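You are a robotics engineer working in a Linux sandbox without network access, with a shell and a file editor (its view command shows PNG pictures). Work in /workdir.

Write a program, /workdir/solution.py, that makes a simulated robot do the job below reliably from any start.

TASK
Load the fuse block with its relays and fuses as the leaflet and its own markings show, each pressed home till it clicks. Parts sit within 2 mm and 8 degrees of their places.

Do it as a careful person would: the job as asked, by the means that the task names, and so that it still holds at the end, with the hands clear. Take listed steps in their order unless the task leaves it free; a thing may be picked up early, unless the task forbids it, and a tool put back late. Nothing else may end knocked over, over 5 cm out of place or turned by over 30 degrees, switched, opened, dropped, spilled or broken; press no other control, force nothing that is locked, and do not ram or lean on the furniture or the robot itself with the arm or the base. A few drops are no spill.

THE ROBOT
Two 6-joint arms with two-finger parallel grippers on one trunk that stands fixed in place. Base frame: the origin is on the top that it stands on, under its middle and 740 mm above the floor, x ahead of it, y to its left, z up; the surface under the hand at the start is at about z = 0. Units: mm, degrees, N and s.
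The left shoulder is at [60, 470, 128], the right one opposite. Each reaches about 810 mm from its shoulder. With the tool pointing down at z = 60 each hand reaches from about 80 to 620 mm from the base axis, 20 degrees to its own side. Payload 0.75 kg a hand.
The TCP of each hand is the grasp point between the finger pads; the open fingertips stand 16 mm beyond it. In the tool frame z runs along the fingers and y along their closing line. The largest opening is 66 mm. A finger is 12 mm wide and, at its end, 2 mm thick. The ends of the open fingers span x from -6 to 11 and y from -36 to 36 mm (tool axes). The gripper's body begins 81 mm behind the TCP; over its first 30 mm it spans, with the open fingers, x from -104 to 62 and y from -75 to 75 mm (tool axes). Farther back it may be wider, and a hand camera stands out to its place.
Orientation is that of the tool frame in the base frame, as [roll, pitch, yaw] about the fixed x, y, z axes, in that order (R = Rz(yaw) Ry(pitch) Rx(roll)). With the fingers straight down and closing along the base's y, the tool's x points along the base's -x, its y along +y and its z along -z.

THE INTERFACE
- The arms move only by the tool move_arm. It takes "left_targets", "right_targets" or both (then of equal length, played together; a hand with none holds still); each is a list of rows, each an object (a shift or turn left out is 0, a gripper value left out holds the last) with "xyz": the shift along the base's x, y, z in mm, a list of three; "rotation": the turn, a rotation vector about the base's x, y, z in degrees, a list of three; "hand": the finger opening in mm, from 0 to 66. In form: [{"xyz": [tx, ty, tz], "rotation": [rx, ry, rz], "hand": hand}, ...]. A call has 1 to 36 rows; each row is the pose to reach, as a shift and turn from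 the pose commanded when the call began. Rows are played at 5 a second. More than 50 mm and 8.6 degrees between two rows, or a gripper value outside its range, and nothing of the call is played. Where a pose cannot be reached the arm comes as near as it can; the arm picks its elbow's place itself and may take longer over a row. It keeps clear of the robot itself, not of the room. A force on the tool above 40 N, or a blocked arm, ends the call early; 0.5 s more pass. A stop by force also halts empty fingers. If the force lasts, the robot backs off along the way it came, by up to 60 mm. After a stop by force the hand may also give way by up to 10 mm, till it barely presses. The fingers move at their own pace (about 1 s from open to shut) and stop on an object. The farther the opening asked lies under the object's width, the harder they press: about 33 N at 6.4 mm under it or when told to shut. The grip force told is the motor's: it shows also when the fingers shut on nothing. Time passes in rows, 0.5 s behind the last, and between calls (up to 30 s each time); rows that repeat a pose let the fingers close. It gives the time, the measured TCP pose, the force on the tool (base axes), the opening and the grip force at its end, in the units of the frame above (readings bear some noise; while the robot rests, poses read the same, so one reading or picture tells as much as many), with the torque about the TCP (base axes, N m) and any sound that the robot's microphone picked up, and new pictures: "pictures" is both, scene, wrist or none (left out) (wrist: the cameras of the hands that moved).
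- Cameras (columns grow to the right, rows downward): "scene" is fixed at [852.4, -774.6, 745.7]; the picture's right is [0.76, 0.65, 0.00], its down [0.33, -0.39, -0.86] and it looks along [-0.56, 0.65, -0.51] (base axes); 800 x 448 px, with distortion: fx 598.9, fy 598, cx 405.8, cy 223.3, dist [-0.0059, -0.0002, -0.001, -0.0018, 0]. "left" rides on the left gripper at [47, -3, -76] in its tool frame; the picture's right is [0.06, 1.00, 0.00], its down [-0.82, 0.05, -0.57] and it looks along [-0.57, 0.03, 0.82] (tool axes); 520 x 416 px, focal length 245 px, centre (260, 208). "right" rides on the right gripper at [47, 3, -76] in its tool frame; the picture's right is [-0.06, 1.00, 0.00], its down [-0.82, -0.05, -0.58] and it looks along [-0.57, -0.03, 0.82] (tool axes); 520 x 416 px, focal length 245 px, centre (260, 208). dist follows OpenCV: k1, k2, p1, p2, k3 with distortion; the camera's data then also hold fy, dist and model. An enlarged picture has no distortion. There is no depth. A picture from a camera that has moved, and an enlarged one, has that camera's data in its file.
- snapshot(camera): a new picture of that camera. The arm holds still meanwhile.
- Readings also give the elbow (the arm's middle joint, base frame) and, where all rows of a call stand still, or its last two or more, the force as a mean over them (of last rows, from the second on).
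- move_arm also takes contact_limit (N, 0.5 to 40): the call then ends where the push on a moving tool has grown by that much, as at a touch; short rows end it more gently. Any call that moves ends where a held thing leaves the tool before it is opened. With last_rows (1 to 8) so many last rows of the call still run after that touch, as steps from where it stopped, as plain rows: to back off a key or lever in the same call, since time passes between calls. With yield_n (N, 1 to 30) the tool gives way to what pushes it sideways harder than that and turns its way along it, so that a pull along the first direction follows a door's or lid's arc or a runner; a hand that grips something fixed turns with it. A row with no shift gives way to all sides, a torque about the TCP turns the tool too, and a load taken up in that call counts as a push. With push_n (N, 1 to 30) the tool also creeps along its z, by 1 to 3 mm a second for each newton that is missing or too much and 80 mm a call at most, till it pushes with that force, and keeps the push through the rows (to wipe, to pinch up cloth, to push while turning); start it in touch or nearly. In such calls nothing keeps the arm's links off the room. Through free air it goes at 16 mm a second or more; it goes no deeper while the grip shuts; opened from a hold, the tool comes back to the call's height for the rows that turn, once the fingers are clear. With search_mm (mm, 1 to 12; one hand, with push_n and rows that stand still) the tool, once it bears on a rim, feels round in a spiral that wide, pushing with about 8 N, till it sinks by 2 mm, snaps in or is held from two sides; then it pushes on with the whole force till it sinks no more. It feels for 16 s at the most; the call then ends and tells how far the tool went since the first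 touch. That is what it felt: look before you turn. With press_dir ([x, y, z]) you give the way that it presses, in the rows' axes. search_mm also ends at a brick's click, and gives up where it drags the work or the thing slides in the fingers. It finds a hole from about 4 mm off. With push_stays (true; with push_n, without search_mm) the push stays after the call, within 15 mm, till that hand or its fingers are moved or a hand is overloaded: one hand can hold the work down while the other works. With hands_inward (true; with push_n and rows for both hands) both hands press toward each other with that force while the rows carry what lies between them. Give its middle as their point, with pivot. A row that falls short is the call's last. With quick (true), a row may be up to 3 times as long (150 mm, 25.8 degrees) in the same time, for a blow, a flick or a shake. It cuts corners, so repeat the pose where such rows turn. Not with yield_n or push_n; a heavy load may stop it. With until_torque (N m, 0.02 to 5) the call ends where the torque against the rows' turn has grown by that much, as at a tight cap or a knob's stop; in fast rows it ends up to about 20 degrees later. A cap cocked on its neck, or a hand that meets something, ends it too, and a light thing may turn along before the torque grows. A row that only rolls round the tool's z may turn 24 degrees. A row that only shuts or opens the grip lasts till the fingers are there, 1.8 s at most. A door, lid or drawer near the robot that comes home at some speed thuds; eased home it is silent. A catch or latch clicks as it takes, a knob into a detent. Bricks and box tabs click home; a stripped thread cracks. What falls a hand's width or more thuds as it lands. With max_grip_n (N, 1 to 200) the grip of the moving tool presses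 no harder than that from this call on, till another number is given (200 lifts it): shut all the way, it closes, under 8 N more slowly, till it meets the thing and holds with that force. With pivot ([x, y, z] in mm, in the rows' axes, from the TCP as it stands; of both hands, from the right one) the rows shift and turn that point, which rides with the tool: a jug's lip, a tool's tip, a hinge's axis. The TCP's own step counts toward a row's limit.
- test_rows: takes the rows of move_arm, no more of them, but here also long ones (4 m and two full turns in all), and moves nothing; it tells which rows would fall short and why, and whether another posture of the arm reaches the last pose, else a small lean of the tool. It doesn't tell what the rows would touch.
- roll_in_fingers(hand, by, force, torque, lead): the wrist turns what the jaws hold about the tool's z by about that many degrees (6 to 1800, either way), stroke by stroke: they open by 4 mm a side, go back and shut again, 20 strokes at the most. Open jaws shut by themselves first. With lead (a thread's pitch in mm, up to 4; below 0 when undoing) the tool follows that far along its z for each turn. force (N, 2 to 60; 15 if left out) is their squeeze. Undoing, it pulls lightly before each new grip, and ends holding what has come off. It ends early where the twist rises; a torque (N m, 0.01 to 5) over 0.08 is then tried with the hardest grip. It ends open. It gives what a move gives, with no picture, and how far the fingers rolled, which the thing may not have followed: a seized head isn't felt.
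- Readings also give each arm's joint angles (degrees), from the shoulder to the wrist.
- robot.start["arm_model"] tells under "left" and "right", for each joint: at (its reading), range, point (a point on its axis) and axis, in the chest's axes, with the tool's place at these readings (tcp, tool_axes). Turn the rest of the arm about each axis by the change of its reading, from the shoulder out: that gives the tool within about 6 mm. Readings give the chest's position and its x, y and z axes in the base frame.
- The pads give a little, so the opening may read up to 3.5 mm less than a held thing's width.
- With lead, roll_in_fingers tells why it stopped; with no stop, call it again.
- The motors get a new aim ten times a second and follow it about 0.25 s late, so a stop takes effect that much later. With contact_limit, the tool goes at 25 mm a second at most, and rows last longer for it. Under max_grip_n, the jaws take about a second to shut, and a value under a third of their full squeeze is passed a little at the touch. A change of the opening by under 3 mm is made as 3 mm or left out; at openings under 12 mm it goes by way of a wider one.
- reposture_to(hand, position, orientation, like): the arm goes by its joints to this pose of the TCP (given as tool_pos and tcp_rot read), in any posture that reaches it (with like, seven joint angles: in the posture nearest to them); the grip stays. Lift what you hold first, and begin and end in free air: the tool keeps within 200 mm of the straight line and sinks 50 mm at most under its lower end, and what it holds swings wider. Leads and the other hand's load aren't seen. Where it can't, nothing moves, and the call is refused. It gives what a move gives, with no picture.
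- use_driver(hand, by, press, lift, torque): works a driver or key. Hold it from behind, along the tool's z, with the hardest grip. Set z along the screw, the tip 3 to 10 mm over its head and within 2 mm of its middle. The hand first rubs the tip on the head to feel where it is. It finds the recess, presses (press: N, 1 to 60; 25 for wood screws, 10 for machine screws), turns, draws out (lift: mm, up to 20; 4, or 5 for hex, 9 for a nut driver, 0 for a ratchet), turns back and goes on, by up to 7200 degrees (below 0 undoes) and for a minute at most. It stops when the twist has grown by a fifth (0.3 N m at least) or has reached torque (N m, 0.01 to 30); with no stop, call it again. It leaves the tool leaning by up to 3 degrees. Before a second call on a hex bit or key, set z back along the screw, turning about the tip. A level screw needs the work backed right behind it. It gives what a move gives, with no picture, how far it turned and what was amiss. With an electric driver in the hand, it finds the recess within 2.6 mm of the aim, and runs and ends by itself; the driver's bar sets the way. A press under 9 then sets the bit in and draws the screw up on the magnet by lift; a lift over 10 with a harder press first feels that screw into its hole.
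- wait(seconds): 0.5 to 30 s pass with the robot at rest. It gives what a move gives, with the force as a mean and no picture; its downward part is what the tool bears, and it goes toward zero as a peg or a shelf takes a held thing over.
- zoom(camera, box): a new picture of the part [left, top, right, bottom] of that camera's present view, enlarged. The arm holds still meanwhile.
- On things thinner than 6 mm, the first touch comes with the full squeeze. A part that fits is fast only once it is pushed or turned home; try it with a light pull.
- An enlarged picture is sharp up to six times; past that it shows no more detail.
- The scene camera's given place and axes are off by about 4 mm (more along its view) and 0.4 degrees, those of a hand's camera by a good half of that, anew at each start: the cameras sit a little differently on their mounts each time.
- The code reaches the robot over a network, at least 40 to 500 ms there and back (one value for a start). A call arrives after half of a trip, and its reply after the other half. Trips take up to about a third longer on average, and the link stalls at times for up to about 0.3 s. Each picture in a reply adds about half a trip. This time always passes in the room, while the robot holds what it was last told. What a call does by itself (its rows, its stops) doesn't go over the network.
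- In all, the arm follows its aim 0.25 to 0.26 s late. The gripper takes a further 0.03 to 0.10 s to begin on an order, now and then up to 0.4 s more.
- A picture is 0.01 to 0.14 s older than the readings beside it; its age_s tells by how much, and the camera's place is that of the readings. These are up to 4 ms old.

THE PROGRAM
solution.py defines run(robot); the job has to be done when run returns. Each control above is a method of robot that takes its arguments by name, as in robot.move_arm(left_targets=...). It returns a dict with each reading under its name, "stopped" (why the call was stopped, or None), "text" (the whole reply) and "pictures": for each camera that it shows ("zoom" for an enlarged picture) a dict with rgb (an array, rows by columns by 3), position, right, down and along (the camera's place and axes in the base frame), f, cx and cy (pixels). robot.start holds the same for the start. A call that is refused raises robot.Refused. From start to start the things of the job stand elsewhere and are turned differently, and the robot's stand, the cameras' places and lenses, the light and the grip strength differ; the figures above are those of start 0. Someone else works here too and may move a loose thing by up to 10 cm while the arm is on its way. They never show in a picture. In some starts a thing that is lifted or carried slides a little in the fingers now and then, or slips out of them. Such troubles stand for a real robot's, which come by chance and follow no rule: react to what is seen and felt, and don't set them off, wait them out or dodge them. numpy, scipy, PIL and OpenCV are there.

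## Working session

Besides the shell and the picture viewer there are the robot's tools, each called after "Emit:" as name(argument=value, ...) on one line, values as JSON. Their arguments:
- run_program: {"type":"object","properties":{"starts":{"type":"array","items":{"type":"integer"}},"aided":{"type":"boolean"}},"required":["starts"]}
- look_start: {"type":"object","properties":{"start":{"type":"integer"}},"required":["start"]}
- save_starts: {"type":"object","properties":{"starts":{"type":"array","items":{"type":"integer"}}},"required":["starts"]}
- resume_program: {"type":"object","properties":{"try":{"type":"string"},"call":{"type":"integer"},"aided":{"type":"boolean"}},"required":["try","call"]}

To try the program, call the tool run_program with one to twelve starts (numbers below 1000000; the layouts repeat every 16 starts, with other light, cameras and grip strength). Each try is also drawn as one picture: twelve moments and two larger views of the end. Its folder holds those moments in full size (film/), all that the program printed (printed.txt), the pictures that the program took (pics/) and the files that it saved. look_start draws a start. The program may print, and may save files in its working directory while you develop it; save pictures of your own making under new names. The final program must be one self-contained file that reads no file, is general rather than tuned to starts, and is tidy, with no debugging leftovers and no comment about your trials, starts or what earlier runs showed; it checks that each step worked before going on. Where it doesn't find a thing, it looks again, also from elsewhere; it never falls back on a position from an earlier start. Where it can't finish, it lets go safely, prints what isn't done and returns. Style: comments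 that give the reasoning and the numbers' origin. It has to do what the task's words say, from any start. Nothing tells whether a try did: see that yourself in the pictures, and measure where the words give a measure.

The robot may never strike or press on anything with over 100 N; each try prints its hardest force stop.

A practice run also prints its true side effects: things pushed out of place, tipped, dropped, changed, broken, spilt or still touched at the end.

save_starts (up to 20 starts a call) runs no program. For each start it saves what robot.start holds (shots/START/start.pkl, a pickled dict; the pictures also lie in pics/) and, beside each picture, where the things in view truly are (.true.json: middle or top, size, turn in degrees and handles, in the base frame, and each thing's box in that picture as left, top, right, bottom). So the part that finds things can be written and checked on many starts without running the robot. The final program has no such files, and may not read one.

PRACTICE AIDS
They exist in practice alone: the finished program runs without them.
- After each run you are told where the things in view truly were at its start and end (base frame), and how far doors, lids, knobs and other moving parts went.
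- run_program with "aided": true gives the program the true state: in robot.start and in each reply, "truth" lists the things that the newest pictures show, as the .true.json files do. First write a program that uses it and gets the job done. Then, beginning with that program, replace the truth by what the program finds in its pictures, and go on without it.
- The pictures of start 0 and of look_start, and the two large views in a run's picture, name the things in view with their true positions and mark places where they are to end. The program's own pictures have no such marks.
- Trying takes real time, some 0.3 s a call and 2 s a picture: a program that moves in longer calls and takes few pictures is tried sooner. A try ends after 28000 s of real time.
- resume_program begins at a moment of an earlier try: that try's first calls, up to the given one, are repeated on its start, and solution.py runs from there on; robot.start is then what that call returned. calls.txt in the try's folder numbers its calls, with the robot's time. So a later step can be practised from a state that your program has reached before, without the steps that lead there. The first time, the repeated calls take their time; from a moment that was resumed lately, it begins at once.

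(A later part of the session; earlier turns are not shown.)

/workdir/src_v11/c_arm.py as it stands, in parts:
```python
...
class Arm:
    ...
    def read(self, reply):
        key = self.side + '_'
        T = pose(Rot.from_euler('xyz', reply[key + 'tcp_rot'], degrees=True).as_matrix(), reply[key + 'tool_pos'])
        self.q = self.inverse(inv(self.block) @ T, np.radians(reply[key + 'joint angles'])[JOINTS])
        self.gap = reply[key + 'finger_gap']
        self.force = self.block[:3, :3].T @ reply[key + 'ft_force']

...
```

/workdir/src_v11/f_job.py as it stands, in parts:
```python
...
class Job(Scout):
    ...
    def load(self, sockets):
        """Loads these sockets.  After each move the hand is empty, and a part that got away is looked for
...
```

Emit:
run_program(starts=[100,101,102,103,104,105,106,107,108,109,110,111])

```text
start 100: the program ran to its end; ended at 890 s after 617 calls; force stops 0; side effects: none; picture: runs/056_start100/film.png
truly, at the start (base frame, mm): black cube relay middle [205.0, 229.0, 22.0], turned -83.0 degrees; grey cube relay middle [255.0, 234.0, 22.0], turned -83.0 degrees; blue cube relay middle [211.0, 175.0, 22.0], turned -83.0 degrees; brown cube relay middle [261.0, 181.0, 22.0], turned -83.0 degrees; white micro relay middle [162.0, 169.0, 22.0], turned -83.0 degrees; green micro relay middle [106.0, 217.0, 22.0], turned -83.0 degrees; black micro relay middle [155.0, 223.0, 22.0], turned -83.0 degrees; red maxi fuse middle [277.0, -267.0, 20.0], turned -83.0 degrees; orange maxi fuse middle [317.0, -262.0, 20.0], turned -83.0 degrees; yellow maxi fuse middle [283.0, -320.0, 20.0], turned -83.0 degrees; blue maxi fuse middle [323.0, -316.0, 20.0], turned -83.0 degrees; pink cartridge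 fuse middle [197.0, -276.0, 24.0], turned -83.0 degrees; green cartridge fuse middle [237.0, -271.0, 24.0], turned -83.0 degrees; blue cartridge fuse middle [158.0, -280.0, 24.0], turned -83.0 degrees; red cartridge fuse middle [243.0, -325.0, 24.0], turned -83.0 degrees; yellow cartridge fuse middle [164.0, -334.0, 24.0], turned -83.0 degrees
truly, at the end (base frame, mm): black cube relay middle [255.0, 49.0, 55.0], turned -83.0 degrees; grey cube relay middle [262.0, -13.0, 55.0], turned -83.0 degrees; blue cube relay middle [269.0, -74.0, 55.0], turned -83.0 degrees; brown cube relay middle [276.0, -135.0, 55.0], turned -84.0 degrees; white micro relay middle [204.0, 46.0, 55.0], turned -83.0 degrees; green micro relay middle [209.0, -2.0, 55.0], turned -83.0 degrees; black micro relay middle [215.0, -49.0, 55.0], turned -84.0 degrees; red maxi fuse middle [220.0, -99.0, 53.0], turned -83.0 degrees; orange maxi fuse middle [226.0, -147.0, 53.0], turned -83.0 degrees; yellow maxi fuse middle [178.0, -152.0, 53.0], turned -83.0 degrees; blue maxi fuse middle [173.0, -104.0, 53.0], turned -83.0 degrees; pink cartridge fuse middle [155.0, 49.0, 48.0], turned -83.0 degrees; green cartridge fuse middle [158.0, 25.0, 48.0], turned -83.0 degrees; blue cartridge fuse middle [161.0, 1.0, 48.0], turned -83.0 degrees; red cartridge fuse middle [163.0, -23.0, 48.0], turned -83.0 degrees; yellow cartridge fuse middle [166.0, -47.0, 48.0], turned -83.0 degrees

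start 101: the program ran to its end; ended at 839 s after 660 calls; force stops 0; side effects: none; picture: runs/056_start101/film.png
truly, at the start (base frame, mm): black cube relay middle [379.0, 118.0, 22.0], turned -97.0 degrees; grey cube relay middle [428.0, 112.0, 22.0], turned -97.0 degrees; blue cube relay middle [372.0, 64.0, 22.0], turned -97.0 degrees; brown cube relay middle [422.0, 58.0, 22.0], turned -97.0 degrees; white micro relay middle [323.0, 70.0, 22.0], turned -97.0 degrees; green micro relay middle [279.0, 129.0, 22.0], turned -97.0 degrees; black micro relay middle [329.0, 124.0, 22.0], turned -97.0 degrees; red maxi fuse middle [336.0, -380.0, 20.0], turned -97.0 degrees; orange maxi fuse middle [375.0, -385.0, 20.0], turned -97.0 degrees; yellow maxi fuse middle [329.0, -434.0, 20.0], turned -97.0 degrees; blue maxi fuse middle [369.0, -439.0, 20.0], turned -97.0 degrees; pink cartridge fuse middle [256.0, -371.0, 24.0], turned -97.0 degrees; green cartridge fuse middle [296.0, -376.0, 24.0], turned -97.0 degrees; blue cartridge fuse middle [216.0, -367.0, 24.0], turned -97.0 degrees; red cartridge fuse middle [290.0, -429.0, 24.0], turned -97.0 degrees; yellow cartridge fuse middle [210.0, -420.0, 24.0], turned -97.0 degrees
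truly, at the end (base frame, mm): black cube relay middle [386.0, -68.0, 55.0], turned -97.0 degrees; grey cube relay middle [379.0, -130.0, 55.0], turned -97.0 degrees; blue cube relay middle [372.0, -191.0, 55.0], turned -96.0 degrees; brown cube relay middle [364.0, -253.0, 55.0], turned -97.0 degrees; white micro relay middle [336.0, -59.0, 55.0], turned -96.0 degrees; green micro relay middle [330.0, -107.0, 55.0], turned -97.0 degrees; black micro relay middle [324.0, -155.0, 55.0], turned -96.0 degrees; red maxi fuse middle [319.0, -204.0, 53.0], turned -97.0 degrees; orange maxi fuse middle [313.0, -252.0, 53.0], turned -97.0 degrees; yellow maxi fuse middle [266.0, -247.0, 53.0], turned -97.0 degrees; blue maxi fuse middle [271.0, -199.0, 53.0], turned -97.0 degrees; pink cartridge fuse middle [289.0, -46.0, 48.0], turned -96.0 degrees; green cartridge fuse middle [286.0, -70.0, 48.0], turned -96.0 degrees; blue cartridge fuse middle [283.0, -94.0, 48.0], turned -97.0 degrees; red cartridge fuse middle [281.0, -117.0, 48.0], turned -97.0 degrees; yellow cartridge fuse middle [278.0, -141.0, 49.0], turned -97.0 degrees

start 102: the program ran to its end; ended at 810 s after 644 calls; force stops 0; side effects: none; picture: runs/056_start102/film.png
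truly, at the start (base frame, mm): black cube relay middle [381.0, 128.0, 22.0], turned -95.0 degrees; grey cube relay middle [431.0, 124.0, 22.0], turned -95.0 degrees; blue cube relay middle [377.0, 74.0, 22.0], turned -95.0 degrees; brown cube relay middle [426.0, 70.0, 22.0], turned -95.0 degrees; white micro relay middle [327.0, 78.0, 22.0], turned -95.0 degrees; green micro relay middle [282.0, 136.0, 22.0], turned -95.0 degrees; black micro relay middle [331.0, 132.0, 22.0], turned -95.0 degrees; red maxi fuse middle [354.0, -372.0, 20.0], turned -95.0 degrees; orange maxi fuse middle [394.0, -375.0, 20.0], turned -95.0 degrees; yellow maxi fuse middle [349.0, -425.0, 20.0], turned -95.0 degrees; blue maxi fuse middle [389.0, -429.0, 20.0], turned -95.0 degrees; pink cartridge fuse middle [274.0, -365.0, 24.0], turned -95.0 degrees; green cartridge fuse middle [314.0, -368.0, 24.0], turned -95.0 degrees; blue cartridge fuse middle [234.0, -361.0, 24.0], turned -95.0 degrees; red cartridge fuse middle [309.0, -422.0, 24.0], turned -95.0 degrees; yellow cartridge fuse middle [230.0, -415.0, 24.0], turned -95.0 degrees
truly, at the end (base frame, mm): black cube relay middle [394.0, -58.0, 55.0], turned -95.0 degrees; grey cube relay middle [389.0, -119.0, 55.0], turned -95.0 degrees; blue cube relay middle [384.0, -181.0, 55.0], turned -95.0 degrees; brown cube relay middle [379.0, -243.0, 55.0], turned -94.0 degrees; white micro relay middle [344.0, -51.0, 55.0], turned -95.0 degrees; green micro relay middle [340.0, -98.0, 55.0], turned -95.0 degrees; black micro relay middle [336.0, -146.0, 55.0], turned -95.0 degrees; red maxi fuse middle [332.0, -196.0, 53.0], turned -95.0 degrees; orange maxi fuse middle [327.0, -244.0, 53.0], turned -95.0 degrees; yellow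 maxi fuse middle [280.0, -240.0, 53.0], turned -95.0 degrees; blue maxi fuse middle [284.0, -192.0, 53.0], turned -95.0 degrees; pink cartridge fuse middle [286.0, -158.0, 48.0], turned -95.0 degrees; green cartridge fuse middle [295.0, -63.0, 48.0], turned -94.0 degrees; blue cartridge fuse middle [293.0, -86.0, 48.0], turned -95.0 degrees; red cartridge fuse middle [291.0, -110.0, 48.0], turned -95.0 degrees; yellow cartridge fuse middle [289.0, -134.0, 48.0], turned -95.0 degrees

start 103: the program ran to its end; ended at 757 s after 648 calls; force stops 0; side effects: none; picture: runs/056_start103/film.png
truly, at the start (base frame, mm): black cube relay middle [365.0, 158.0, 22.0], turned -92.0 degrees; grey cube relay middle [415.0, 156.0, 22.0], turned -92.0 degrees; blue cube relay middle [363.0, 104.0, 22.0], turned -92.0 degrees; brown cube relay middle [413.0, 102.0, 22.0], turned -92.0 degrees; white micro relay middle [313.0, 105.0, 22.0], turned -92.0 degrees; green micro relay middle [265.0, 160.0, 22.0], turned -92.0 degrees; black micro relay middle [315.0, 159.0, 22.0], turned -92.0 degrees; red maxi fuse middle [366.0, -343.0, 20.0], turned -92.0 degrees; orange maxi fuse middle [406.0, -344.0, 20.0], turned -92.0 degrees; yellow maxi fuse middle [364.0, -397.0, 20.0], turned -92.0 degrees; blue maxi fuse middle [404.0, -398.0, 20.0], turned -92.0 degrees; pink cartridge fuse middle [286.0, -340.0, 24.0], turned -92.0 degrees; green cartridge fuse middle [326.0, -341.0, 24.0], turned -92.0 degrees; blue cartridge fuse middle [246.0, -339.0, 24.0], turned -92.0 degrees; red cartridge fuse middle [324.0, -395.0, 24.0], turned -92.0 degrees; yellow cartridge fuse middle [244.0, -393.0, 24.0], turned -92.0 degrees
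truly, at the end (base frame, mm): black cube relay middle [389.0, -27.0, 55.0], turned -92.0 degrees; grey cube relay middle [387.0, -89.0, 55.0], turned -92.0 degrees; blue cube relay middle [385.0, -152.0, 55.0], turned -92.0 degrees; brown cube relay middle [383.0, -213.0, 55.0], turned -91.0 degrees; white micro relay middle [338.0, -23.0, 55.0], turned -91.0 degrees; green micro relay middle [336.0, -71.0, 55.0], turned -92.0 degrees; black micro relay middle [335.0, -119.0, 55.0], turned -91.0 degrees; red maxi fuse middle [334.0, -169.0, 53.0], turned -92.0 degrees; orange maxi fuse middle [332.0, -217.0, 53.0], turned -92.0 degrees; yellow maxi fuse middle [284.0, -215.0, 53.0], turned -92.0 degrees; blue maxi fuse middle [285.0, -167.0, 53.0], turned -92.0 degrees; pink cartridge fuse middle [287.0, -133.0, 48.0], turned -91.0 degrees; green cartridge fuse middle [289.0, -37.0, 48.0], turned -92.0 degrees; blue cartridge fuse middle [288.0, -61.0, 48.0], turned -91.0 degrees; red cartridge fuse middle [288.0, -85.0, 48.0], turned -92.0 degrees; yellow cartridge fuse middle [287.0, -109.0, 48.0], turned -92.0 degrees

start 104: the program ran to its end; ended at 958 s after 621 calls; force stops 0; side effects: none; picture: runs/056_start104/film.png
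truly, at the start (base frame, mm): black cube relay middle [175.0, 245.0, 22.0], turned -84.0 degrees; grey cube relay middle [225.0, 250.0, 22.0], turned -84.0 degrees; blue cube relay middle [180.0, 191.0, 22.0], turned -84.0 degrees; brown cube relay middle [230.0, 196.0, 22.0], turned -84.0 degrees; white micro relay middle [130.0, 186.0, 22.0], turned -84.0 degrees; green micro relay middle [75.0, 235.0, 22.0], turned -84.0 degrees; black micro relay middle [125.0, 240.0, 22.0], turned -84.0 degrees; red maxi fuse middle [239.0, -251.0, 20.0], turned -84.0 degrees; orange maxi fuse middle [278.0, -247.0, 20.0], turned -84.0 degrees; yellow maxi fuse middle [244.0, -305.0, 20.0], turned -84.0 degrees; blue maxi fuse middle [284.0, -301.0, 20.0], turned -84.0 degrees; pink cartridge fuse middle [159.0, -259.0, 24.0], turned -84.0 degrees; green cartridge fuse middle [199.0, -255.0, 24.0], turned -84.0 degrees; blue cartridge fuse middle [119.0, -263.0, 24.0], turned -84.0 degrees; red cartridge fuse middle [204.0, -309.0, 24.0], turned -84.0 degrees; yellow cartridge fuse middle [124.0, -317.0, 24.0], turned -84.0 degrees
truly, at the end (base frame, mm): black cube relay middle [222.0, 65.0, 55.0], turned -84.0 degrees; grey cube relay middle [228.0, 3.0, 55.0], turned -84.0 degrees; blue cube relay middle [234.0, -59.0, 55.0], turned -84.0 degrees; brown cube relay middle [240.0, -121.0, 55.0], turned -85.0 degrees; white micro relay middle [171.0, 63.0, 55.0], turned -85.0 degrees; green micro relay middle [175.0, 15.0, 55.0], turned -84.0 degrees; black micro relay middle [180.0, -33.0, 55.0], turned -84.0 degrees; red maxi fuse middle [185.0, -82.0, 53.0], turned -84.0 degrees; orange maxi fuse middle [190.0, -130.0, 53.0], turned -84.0 degrees; yellow maxi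 fuse middle [142.0, -135.0, 53.0], turned -84.0 degrees; blue maxi fuse middle [137.0, -87.0, 53.0], turned -84.0 degrees; pink cartridge fuse middle [134.0, -53.0, 48.0], turned -84.0 degrees; green cartridge fuse middle [125.0, 42.0, 48.0], turned -84.0 degrees; blue cartridge fuse middle [127.0, 18.0, 48.0], turned -85.0 degrees; red cartridge fuse middle [129.0, -6.0, 48.0], turned -84.0 degrees; yellow cartridge fuse middle [131.0, -29.0, 48.0], turned -84.0 degrees

start 105: the program ran to its end; ended at 934 s after 627 calls; force stops 0; side effects: none; picture: runs/056_start105/film.png
truly, at the start (base frame, mm): brown cube relay middle [81.0, -223.0, 22.0], turned 90.0 degrees; green micro relay middle [231.0, -278.0, 22.0], turned 90.0 degrees; black micro relay middle [181.0, -278.0, 22.0], turned 90.0 degrees; red maxi fuse middle [120.0, 223.0, 20.0], turned 90.0 degrees; orange maxi fuse middle [80.0, 223.0, 20.0], turned 90.0 degrees; yellow maxi fuse middle [120.0, 277.0, 20.0], turned 90.0 degrees; blue maxi fuse middle [80.0, 277.0, 20.0], turned 90.0 degrees; pink cartridge fuse middle [200.0, 222.0, 24.0], turned 90.0 degrees; green cartridge fuse middle [160.0, 223.0, 24.0], turned 90.0 degrees; blue cartridge fuse middle [240.0, 222.0, 24.0], turned 90.0 degrees; red cartridge fuse middle [160.0, 277.0, 24.0], turned 90.0 degrees; yellow cartridge fuse middle [240.0, 276.0, 24.0], turned 90.0 degrees; pink cartridge fuse middle [200.0, 276.0, 24.0], turned 90.0 degrees
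truly, at the end (base frame, mm): black cube relay middle [103.0, -93.0, 55.0], turned 90.0 degrees; grey cube relay middle [103.0, -31.0, 56.0], turned 90.0 degrees; blue cube relay middle [104.0, 31.0, 55.0], turned 90.0 degrees; white micro relay middle [154.0, -96.0, 55.0], turned 90.0 degrees; green micro relay middle [154.0, -48.0, 56.0], turned 89.0 degrees; black micro relay middle [155.0, 0.0, 55.0], turned 89.0 degrees; red maxi fuse middle [155.0, 50.0, 53.0], turned 90.0 degrees; yellow maxi fuse middle [203.0, 98.0, 53.0], turned 90.0 degrees; blue maxi fuse middle [203.0, 49.0, 53.0], turned 90.0 degrees; pink cartridge fuse middle [202.0, -105.0, 48.0], turned 90.0 degrees; green cartridge fuse middle [202.0, -81.0, 48.0], turned 89.0 degrees; blue cartridge fuse middle [202.0, -57.0, 48.0], turned 90.0 degrees; red cartridge fuse middle [203.0, -33.0, 48.0], turned 89.0 degrees; yellow cartridge fuse middle [203.0, -9.0, 48.0], turned 89.0 degrees; pink cartridge fuse middle [203.0, 15.0, 48.0], turned 89.0 degrees

start 106: the program ran to its end; ended at 760 s after 595 calls; force stops 0; side effects: none; picture: runs/056_start106/film.png
truly, at the start (base frame, mm): black cube relay middle [174.0, 207.0, 22.0], turned -84.0 degrees; grey cube relay middle [224.0, 213.0, 22.0], turned -84.0 degrees; blue cube relay middle [180.0, 154.0, 22.0], turned -84.0 degrees; brown cube relay middle [230.0, 159.0, 22.0], turned -84.0 degrees; white micro relay middle [130.0, 148.0, 22.0], turned -84.0 degrees; green micro relay middle [75.0, 197.0, 22.0], turned -84.0 degrees; black micro relay middle [125.0, 202.0, 22.0], turned -84.0 degrees; orange maxi fuse middle [281.0, -284.0, 20.0], turned -84.0 degrees; yellow maxi fuse middle [247.0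, -342.0, 20.0], turned -84.0 degrees; pink cartridge fuse middle [162.0, -297.0, 24.0], turned -84.0 degrees; green cartridge fuse middle [202.0, -293.0, 24.0], turned -84.0 degrees; blue cartridge fuse middle [122.0, -301.0, 24.0], turned -84.0 degrees; red cartridge fuse middle [207.0, -346.0, 24.0], turned -84.0 degrees; yellow cartridge fuse middle [128.0, -355.0, 24.0], turned -84.0 degrees; pink cartridge fuse middle [168.0, -350.0, 24.0], turned -84.0 degrees; leaflet middle [430.0, -109.0, 133.0], turned -72.0 degrees
truly, at the end (base frame, mm): black cube relay middle [222.0, 27.0, 55.0], turned -84.0 degrees; grey cube relay middle [229.0, -34.0, 55.0], turned -84.0 degrees; blue cube relay middle [235.0, -96.0, 55.0], turned -84.0 degrees; brown cube relay middle [242.0, -158.0, 55.0], turned -84.0 degrees; white micro relay middle [171.0, 25.0, 55.0], turned -84.0 degrees; green micro relay middle [176.0, -23.0, 55.0], turned -84.0 degrees; black micro relay middle [181.0, -71.0, 55.0], turned -84.0 degrees; red maxi fuse middle [187.0, -120.0, 53.0], turned -84.0 degrees; orange maxi fuse middle [192.0, -168.0, 53.0], turned -84.0 degrees; yellow maxi fuse middle [144.0, -173.0, 53.0], turned -84.0 degrees; blue maxi fuse middle [139.0, -125.0, 53.0], turned -84.0 degrees; pink cartridge fuse middle [135.0, -91.0, 48.0], turned -84.0 degrees; green cartridge fuse middle [125.0, 4.0, 48.0], turned -84.0 degrees; blue cartridge fuse middle [128.0, -20.0, 48.0], turned -84.0 degrees; red cartridge fuse middle [130.0, -44.0, 48.0], turned -84.0 degrees; yellow cartridge fuse middle [133.0, -68.0, 48.0], turned -84.0 degrees

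start 107: the program ran to its end; ended at 1092 s after 672 calls; force stops 0; side effects: none; picture: runs/056_start107/film.png
truly, at the start (base frame, mm): black cube relay middle [200.0, 247.0, 22.0], turned -84.0 degrees; grey cube relay middle [249.0, 252.0, 22.0], turned -84.0 degrees; blue cube relay middle [205.0, 193.0, 22.0], turned -84.0 degrees; brown cube relay middle [255.0, 198.0, 22.0], turned -84.0 degrees; white micro relay middle [155.0, 188.0, 22.0], turned -84.0 degrees; green micro relay middle [100.0, 237.0, 22.0], turned -84.0 degrees; black micro relay middle [150.0, 242.0, 22.0], turned -84.0 degrees; red maxi fuse middle [264.0, -249.0, 20.0], turned -84.0 degrees; orange maxi fuse middle [303.0, -245.0, 20.0], turned -84.0 degrees; yellow maxi fuse middle [269.0, -303.0, 20.0], turned -84.0 degrees; blue maxi fuse middle [309.0, -299.0, 20.0], turned -84.0 degrees; pink cartridge fuse middle [184.0, -257.0, 24.0], turned -84.0 degrees; green cartridge fuse middle [224.0, -253.0, 24.0], turned -84.0 degrees; blue cartridge fuse middle [144.0, -261.0, 24.0], turned -84.0 degrees; red cartridge fuse middle [229.0, -307.0, 24.0], turned -84.0 degrees; yellow cartridge fuse middle [149.0, -315.0, 24.0], turned -84.0 degrees
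truly, at the end (base frame, mm): black cube relay middle [247.0, 67.0, 55.0], turned -84.0 degrees; grey cube relay middle [253.0, 5.0, 55.0], turned -84.0 degrees; blue cube relay middle [259.0, -57.0, 55.0], turned -84.0 degrees; brown cube relay middle [265.0, -118.0, 55.0], turned -84.0 degrees; white micro relay middle [196.0, 64.0, 55.0], turned -84.0 degrees; green micro relay middle [200.0, 17.0, 55.0], turned -84.0 degrees; black micro relay middle [205.0, -31.0, 55.0], turned -84.0 degrees; red maxi fuse middle [210.0, -81.0, 53.0], turned -84.0 degrees; orange maxi fuse middle [215.0, -128.0, 53.0], turned -84.0 degrees; yellow maxi fuse middle [167.0, -133.0, 53.0], turned -84.0 degrees; blue maxi fuse middle [162.0, -85.0, 53.0], turned -84.0 degrees; pink cartridge fuse middle [159.0, -52.0, 49.0], turned -84.0 degrees; green cartridge fuse middle [149.0, 44.0, 49.0], turned -84.0 degrees; blue cartridge fuse middle [152.0, 20.0, 48.0], turned -84.0 degrees; red cartridge fuse middle [154.0, -4.0, 48.0], turned -84.0 degrees; yellow cartridge fuse middle [156.0, -28.0, 49.0], turned -84.0 degrees
blue maxi fuse 60: it slipped out of the fingers
blue maxi fuse 60: it does not stand in its socket

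start 108: the program ran to its end; ended at 966 s after 631 calls; force stops 0; side effects: none; picture: runs/056_start108/film.png
truly, at the start (base frame, mm): black cube relay middle [196.0, 228.0, 22.0], turned -88.0 degrees; grey cube relay middle [246.0, 230.0, 22.0], turned -88.0 degrees; blue cube relay middle [198.0, 174.0, 22.0], turned -88.0 degrees; brown cube relay middle [248.0, 176.0, 22.0], turned -88.0 degrees; white micro relay middle [148.0, 172.0, 22.0], turned -88.0 degrees; green micro relay middle [96.0, 224.0, 22.0], turned -88.0 degrees; black micro relay middle [146.0, 226.0, 22.0], turned -88.0 degrees; red maxi fuse middle [232.0, -271.0, 20.0], turned -88.0 degrees; orange maxi fuse middle [272.0, -269.0, 20.0], turned -88.0 degrees; yellow maxi fuse middle [234.0, -325.0, 20.0], turned -88.0 degrees; blue maxi fuse middle [274.0, -323.0, 20.0], turned -88.0 degrees; pink cartridge fuse middle [152.0, -274.0, 24.0], turned -88.0 degrees; green cartridge fuse middle [192.0, -273.0, 24.0], turned -88.0 degrees; blue cartridge fuse middle [112.0, -276.0, 24.0], turned -88.0 degrees; red cartridge fuse middle [194.0, -326.0, 24.0], turned -88.0 degrees; yellow cartridge fuse middle [114.0, -330.0, 24.0], turned -88.0 degrees
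truly, at the end (base frame, mm): black cube relay middle [233.0, 45.0, 55.0], turned -88.0 degrees; grey cube relay middle [235.0, -17.0, 55.0], turned -88.0 degrees; blue cube relay middle [238.0, -79.0, 55.0], turned -87.0 degrees; brown cube relay middle [240.0, -140.0, 55.0], turned -88.0 degrees; white micro relay middle [181.0, 46.0, 55.0], turned -87.0 degrees; green micro relay middle [183.0, -1.0, 55.0], turned -88.0 degrees; black micro relay middle [185.0, -50.0, 55.0], turned -88.0 degrees; red maxi fuse middle [187.0, -99.0, 53.0], turned -88.0 degrees; orange maxi fuse middle [189.0, -148.0, 53.0], turned -88.0 degrees; yellow maxi fuse middle [141.0, -149.0, 53.0], turned -88.0 degrees; blue maxi fuse middle [139.0, -102.0, 53.0], turned -88.0 degrees; pink cartridge fuse middle [133.0, 52.0, 48.0], turned -88.0 degrees; green cartridge fuse middle [134.0, 28.0, 48.0], turned -87.0 degrees; blue cartridge fuse middle [135.0, 4.0, 48.0], turned -88.0 degrees; red cartridge fuse middle [136.0, -20.0, 48.0], turned -88.0 degrees; yellow cartridge fuse middle [137.0, -44.0, 49.0], turned -88.0 degrees

start 109: the program ran to its end; ended at 845 s after 629 calls; force stops 0; side effects: none; picture: runs/056_start109/film.png
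truly, at the start (base frame, mm): black cube relay middle [340.0, 159.0, 22.0], turned -88.0 degrees; grey cube relay middle [390.0, 161.0, 22.0], turned -88.0 degrees; blue cube relay middle [342.0, 105.0, 22.0], turned -88.0 degrees; brown cube relay middle [392.0, 107.0, 22.0], turned -88.0 degrees; white micro relay middle [292.0, 103.0, 22.0], turned -88.0 degrees; green micro relay middle [240.0, 156.0, 22.0], turned -88.0 degrees; black micro relay middle [290.0, 157.0, 22.0], turned -88.0 degrees; red maxi fuse middle [373.0, -340.0, 20.0], turned -88.0 degrees; orange maxi fuse middle [413.0, -339.0, 20.0], turned -88.0 degrees; yellow maxi fuse middle [375.0, -394.0, 20.0], turned -88.0 degrees; blue maxi fuse middle [415.0, -393.0, 20.0], turned -88.0 degrees; pink cartridge fuse middle [293.0, -343.0, 24.0], turned -88.0 degrees; green cartridge fuse middle [333.0, -341.0, 24.0], turned -88.0 degrees; blue cartridge fuse middle [253.0, -344.0, 24.0], turned -88.0 degrees; red cartridge fuse middle [335.0, -395.0, 24.0], turned -88.0 degrees; yellow cartridge fuse middle [255.0, -398.0, 24.0], turned -88.0 degrees
truly, at the end (base frame, mm): black cube relay middle [376.0, -24.0, 55.0], turned -88.0 degrees; grey cube relay middle [378.0, -85.0, 55.0], turned -88.0 degrees; blue cube relay middle [380.0, -148.0, 55.0], turned -88.0 degrees; brown cube relay middle [382.0, -210.0, 55.0], turned -88.0 degrees; white micro relay middle [324.0, -23.0, 55.0], turned -88.0 degrees; green micro relay middle [326.0, -71.0, 56.0], turned -88.0 degrees; black micro relay middle [328.0, -119.0, 55.0], turned -88.0 degrees; red maxi fuse middle [330.0, -168.0, 53.0], turned -88.0 degrees; orange maxi fuse middle [331.0, -217.0, 53.0], turned -88.0 degrees; yellow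 maxi fuse middle [283.0, -218.0, 53.0], turned -88.0 degrees; blue maxi fuse middle [282.0, -170.0, 53.0], turned -88.0 degrees; pink cartridge fuse middle [280.0, -136.0, 48.0], turned -88.0 degrees; green cartridge fuse middle [277.0, -40.0, 48.0], turned -88.0 degrees; blue cartridge fuse middle [278.0, -64.0, 48.0], turned -88.0 degrees; red cartridge fuse middle [279.0, -88.0, 48.0], turned -88.0 degrees; yellow cartridge fuse middle [279.0, -112.0, 48.0], turned -89.0 degrees

start 110: the program ran to its end; ended at 876 s after 731 calls; force stops 0; side effects: none; picture: runs/056_start110/film.png
truly, at the start (base frame, mm): black cube relay middle [225.0, 202.0, 22.0], turned -96.0 degrees; grey cube relay middle [274.0, 197.0, 22.0], turned -96.0 degrees; blue cube relay middle [219.0, 149.0, 22.0], turned -96.0 degrees; brown cube relay middle [269.0, 143.0, 22.0], turned -96.0 degrees; white micro relay middle [169.0, 154.0, 22.0], turned -96.0 degrees; green micro relay middle [125.0, 212.0, 22.0], turned -96.0 degrees; black micro relay middle [175.0, 207.0, 22.0], turned -96.0 degrees; red maxi fuse middle [188.0, -297.0, 20.0], turned -96.0 degrees; orange maxi fuse middle [228.0, -301.0, 20.0], turned -96.0 degrees; yellow maxi fuse middle [183.0, -350.0, 20.0], turned -96.0 degrees; blue maxi fuse middle [222.0, -355.0, 20.0], turned -96.0 degrees; pink cartridge fuse middle [109.0, -288.0, 24.0], turned -96.0 degrees; green cartridge fuse middle [148.0, -293.0, 24.0], turned -96.0 degrees; blue cartridge fuse middle [69.0, -284.0, 24.0], turned -96.0 degrees; red cartridge fuse middle [143.0, -346.0, 24.0], turned -96.0 degrees; yellow cartridge fuse middle [63.0, -338.0, 24.0], turned -96.0 degrees
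truly, at the end (base frame, mm): black cube relay middle [235.0, 16.0, 55.0], turned -96.0 degrees; grey cube relay middle [228.0, -46.0, 55.0], turned -96.0 degrees; blue cube relay middle [222.0, -107.0, 55.0], turned -96.0 degrees; brown cube relay middle [215.0, -169.0, 56.0], turned -96.0 degrees; white micro relay middle [184.0, 24.0, 55.0], turned -96.0 degrees; green micro relay middle [179.0, -23.0, 55.0], turned -96.0 degrees; black micro relay middle [174.0, -71.0, 55.0], turned -96.0 degrees; red maxi fuse middle [169.0, -121.0, 53.0], turned -96.0 degrees; orange maxi fuse middle [164.0, -169.0, 54.0], turned -96.0 degrees; yellow maxi fuse middle [116.0, -164.0, 54.0], turned -96.0 degrees; blue maxi fuse middle [121.0, -116.0, 53.0], turned -96.0 degrees; pink cartridge fuse middle [137.0, 37.0, 48.0], turned -96.0 degrees; green cartridge fuse middle [135.0, 13.0, 48.0], turned -96.0 degrees; blue cartridge fuse middle [132.0, -10.0, 48.0], turned -96.0 degrees; red cartridge fuse middle [130.0, -34.0, 48.0], turned -96.0 degrees; yellow cartridge fuse middle [127.0, -58.0, 48.0], turned -96.0 degrees

start 111: the program ran to its end; ended at 827 s after 611 calls; force stops 0; side effects: none; picture: runs/056_start111/film.png
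truly, at the start (base frame, mm): grey cube relay middle [89.0, -257.0, 22.0], turned 93.0 degrees; blue cube relay middle [136.0, -200.0, 22.0], turned 93.0 degrees; brown cube relay middle [86.0, -203.0, 22.0], turned 93.0 degrees; green micro relay middle [239.0, -248.0, 22.0], turned 93.0 degrees; black micro relay middle [189.0, -251.0, 22.0], turned 93.0 degrees; red maxi fuse middle [94.0, 244.0, 20.0], turned 93.0 degrees; orange maxi fuse middle [54.0, 242.0, 20.0], turned 93.0 degrees; yellow maxi fuse middle [91.0, 298.0, 20.0], turned 93.0 degrees; blue maxi fuse middle [51.0, 296.0, 20.0], turned 93.0 degrees; pink cartridge fuse middle [174.0, 249.0, 24.0], turned 93.0 degrees; green cartridge fuse middle [134.0, 247.0, 24.0], turned 93.0 degrees; blue cartridge fuse middle [214.0, 251.0, 24.0], turned 93.0 degrees; red cartridge fuse middle [131.0, 300.0, 24.0], turned 93.0 degrees; yellow cartridge fuse middle [211.0, 305.0, 24.0], turned 93.0 degrees; pink cartridge fuse middle [171.0, 303.0, 24.0], turned 93.0 degrees
truly, at the end (base frame, mm): black cube relay middle [99.0, -72.0, 55.0], turned 93.0 degrees; grey cube relay middle [96.0, -11.0, 55.0], turned 93.0 degrees; blue cube relay middle [92.0, 52.0, 55.0], turned 93.0 degrees; brown cube relay middle [88.0, 114.0, 55.0], turned 93.0 degrees; white micro relay middle [150.0, -72.0, 55.0], turned 93.0 degrees; green micro relay middle [147.0, -25.0, 55.0], turned 93.0 degrees; black micro relay middle [145.0, 23.0, 55.0], turned 93.0 degrees; red maxi fuse middle [142.0, 73.0, 53.0], turned 93.0 degrees; orange maxi fuse middle [139.0, 121.0, 53.0], turned 93.0 degrees; yellow maxi fuse middle [187.0, 124.0, 53.0], turned 93.0 degrees; blue maxi fuse middle [190.0, 76.0, 53.0], turned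 93.0 degrees; pink cartridge fuse middle [192.0, 43.0, 48.0], turned 94.0 degrees; green cartridge fuse middle [197.0, -53.0, 48.0], turned 93.0 degrees; blue cartridge fuse middle [196.0, -29.0, 48.0], turned 94.0 degrees; red cartridge fuse middle [194.0, -5.0, 48.0], turned 93.0 degrees; yellow cartridge fuse middle [193.0, 19.0, 48.0], turned 93.0 degrees
```

View /workdir/runs/056_start107/film.png

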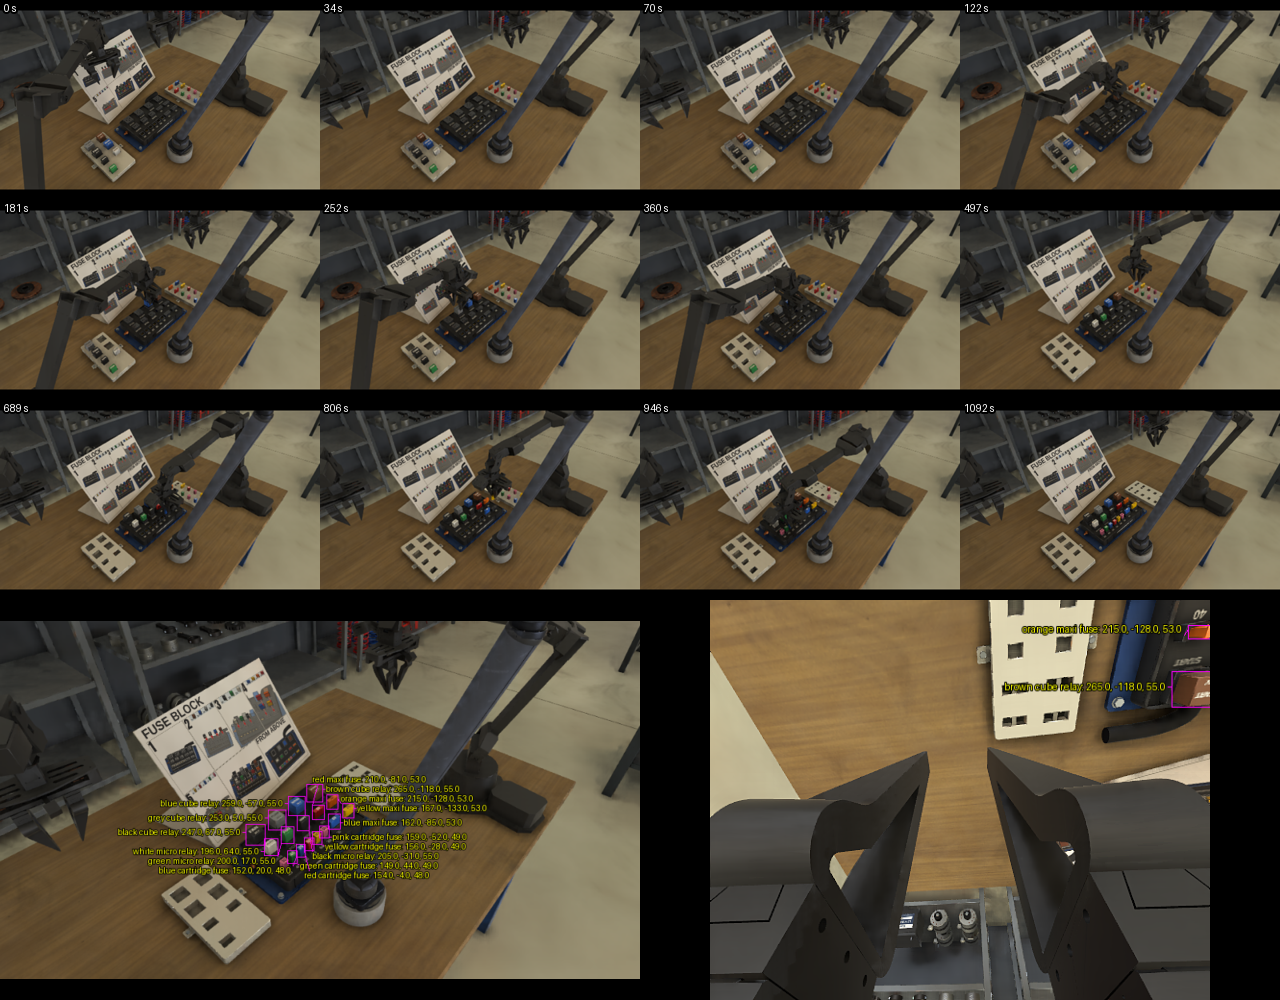

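View /workdir/runs/056_start105/film.png

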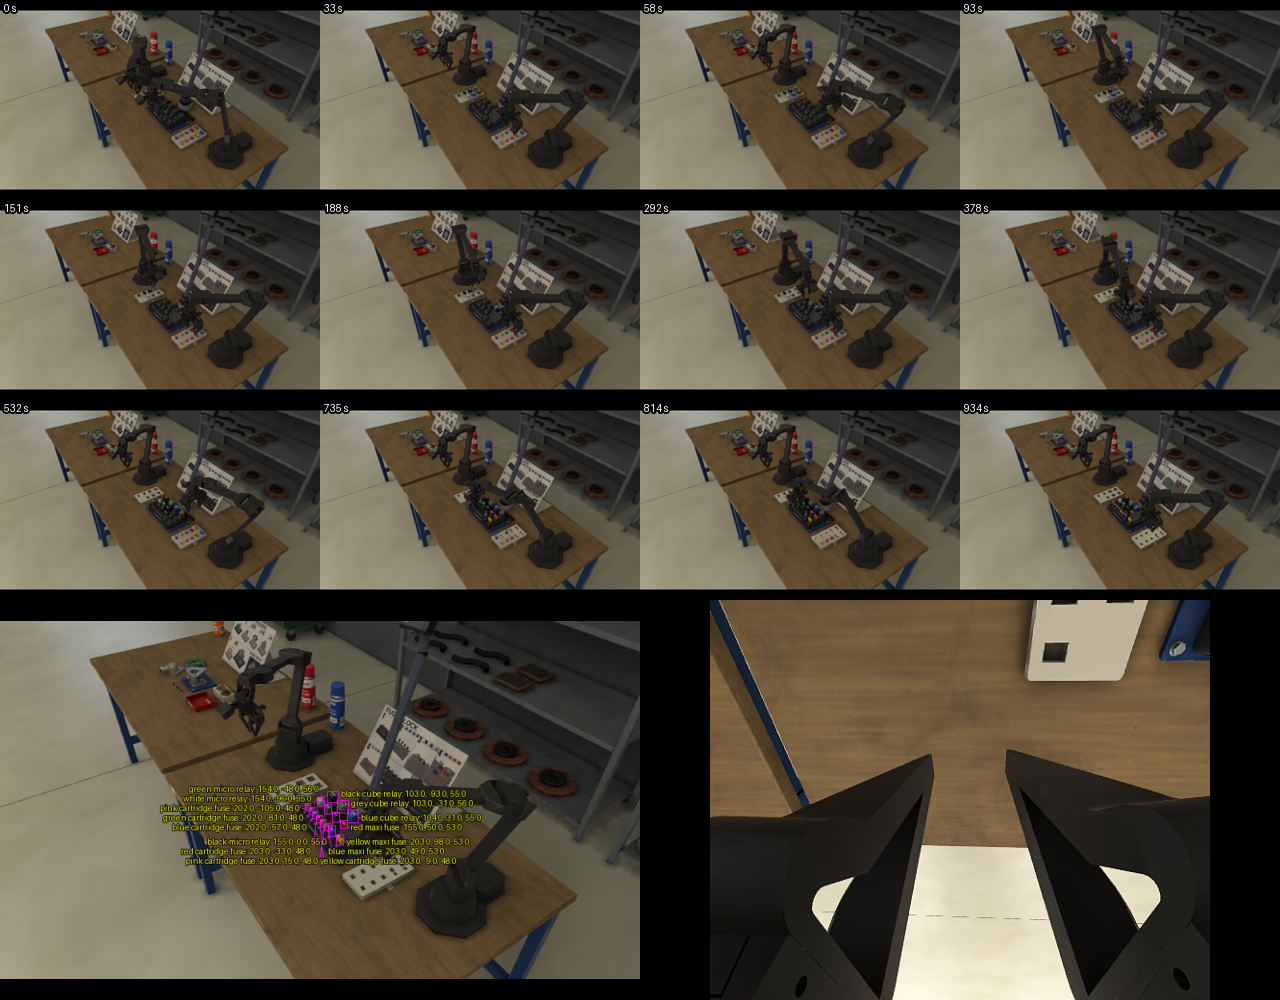

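```bash
cd /workdir; for d in runs/056_*; do echo "$d: $(cat $d/printed.txt | tr '\n' '|')"; done; ls runs/056_start105 runs/056_start105/film; head -5 runs/056_start105/calls.txt; ls runs/056_start105/pics | tail -5
```

```text
runs/056_start100: 
runs/056_start101: 
runs/056_start102: 
runs/056_start103: 
runs/056_start104: 
runs/056_start105: 
runs/056_start106: 
runs/056_start107: blue maxi fuse 60: it slipped out of the fingers|blue maxi fuse 60: it does not stand in its socket|
runs/056_start108: 
runs/056_start109: 
runs/056_start110: 
runs/056_start111: 
runs/056_start105:
calls.txt
film
film.png
pics
printed.txt
solution.py

runs/056_start105/film:
00_0s.png
01_33s.png
02_58s.png
03_93s.png
04_151s.png
05_188s.png
06_292s.png
07_378s.png
08_532s.png
09_735s.png
10_814s.png
11_934s.png
1 0.9 s reposture_to
2 2.2 s move_arm
3 4.6 s move_arm
4 5.5 s reposture_to
5 6.9 s move_arm
670_zoom.png
675_left.json
675_left.png
676_zoom.json
676_zoom.png
```

```bash
cd /workdir && cmp solution.py final_v11.py && cmp solution.py runs/056_start105/solution.py && echo same; cat > tmp/lastpics.py <<'E'
import glob,sys,os,cv2,numpy as np
tiles=[]
for d in sorted(glob.glob(sys.argv[1])):
    fs=[f for f in glob.glob(d+'/pics/*.png') if f.endswith(('left.png','right.png'))]
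    fs.sort(key=lambda f:int(os.path.basename(f).split('_')[0]))
    im=cv2.imread(fs[-1]); cv2.putText(im,d[-8:]+' '+os.path.basename(fs[-1]),(5,405),0,.6,(0,255,255),2)
    tiles.append(im)
while len(tiles)%4: tiles.append(0*tiles[0])
cv2.imwrite(sys.argv[2],np.vstack([np.hstack(tiles[i:i+4]) for i in range(0,len(tiles),4)]))
E
python tmp/lastpics.py 'runs/056_*' tmp/last056.png; ls runs/056_start105/pics | wc -l; tail -5 runs/056_start105/calls.txt; python - <<'E'
import cv2,glob
print(cv2.imread(sorted(glob.glob('/workdir/runs/056_start105/film/*'))[-1]).shape)
E
```

```text
same
486
623 926.5 s move_arm
624 926.8 s snapshot
625 927.3 s zoom
626 929.5 s move_arm
627 933.9 s move_arm
(400, 640, 3)
```

View /workdir/tmp/last056.png

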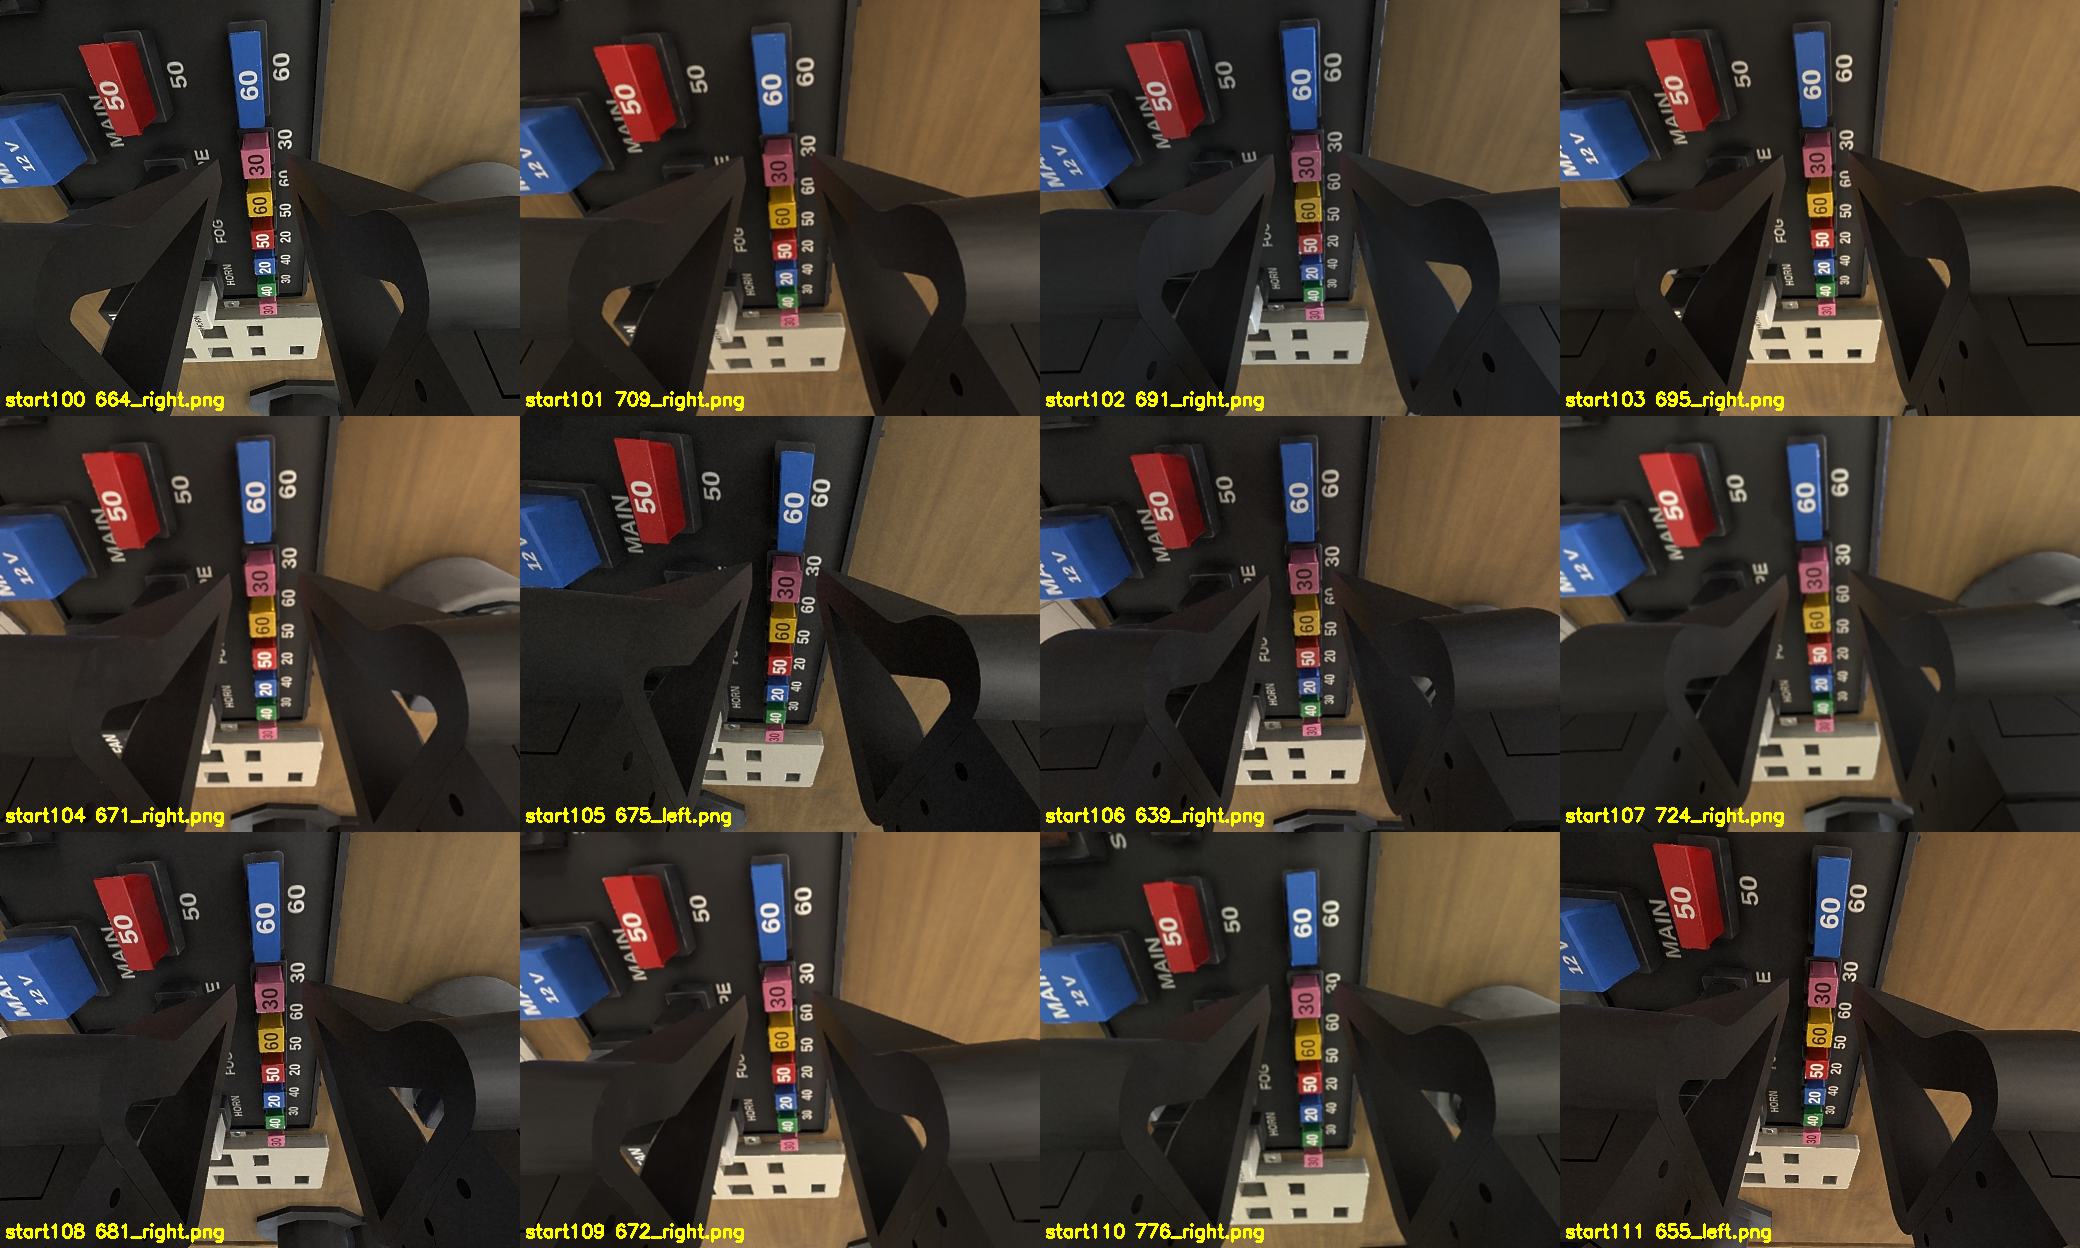

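```bash
cd /workdir && python - <<'E'
import glob,os,cv2,json,numpy as np
d='runs/056_start105/pics/'
fs=sorted(glob.glob(d+'*_left.png'),key=lambda f:int(os.path.basename(f).split('_')[0]))
def shows(f,P):
    j=json.load(open(f[:-3]+'json'))
    X=np.array([j['right'],j['down'],j['along']])@(np.array(P)-j['position'])
    u,v=X[:2]/X[2]*245+[260,208]
    return 20<u<500 and 10<v<190
try:
    ok=[f for f in fs if shows(f,(155,98,69))]
    ok2=[f for f in fs if shows(f,(104,93,73))]
except Exception as e:
    print(e, open(fs[-1][:-3]+'json').read()); raise
print([os.path.basename(f) for f in ok[-6:]],[os.path.basename(f) for f in ok2[-6:]])
sel=[ok2[-1],ok[-3],ok[-1]]
film=[cv2.resize(cv2.imread(f)[190:294,290:420],(520,416),interpolation=cv2.INTER_CUBIC) for f in sorted(glob.glob('runs/056_start105/film/*'))[-3:]]
cv2.imwrite('tmp/chk105.png',np.vstack([np.hstack([cv2.imread(f) for f in sel]),np.hstack(film)]))
E
```

```text
['481_left.png', '484_left.png', '487_left.png', '490_left.png', '493_left.png', '500_left.png'] ['458_left.png', '465_left.png', '481_left.png', '484_left.png', '493_left.png', '500_left.png']
```

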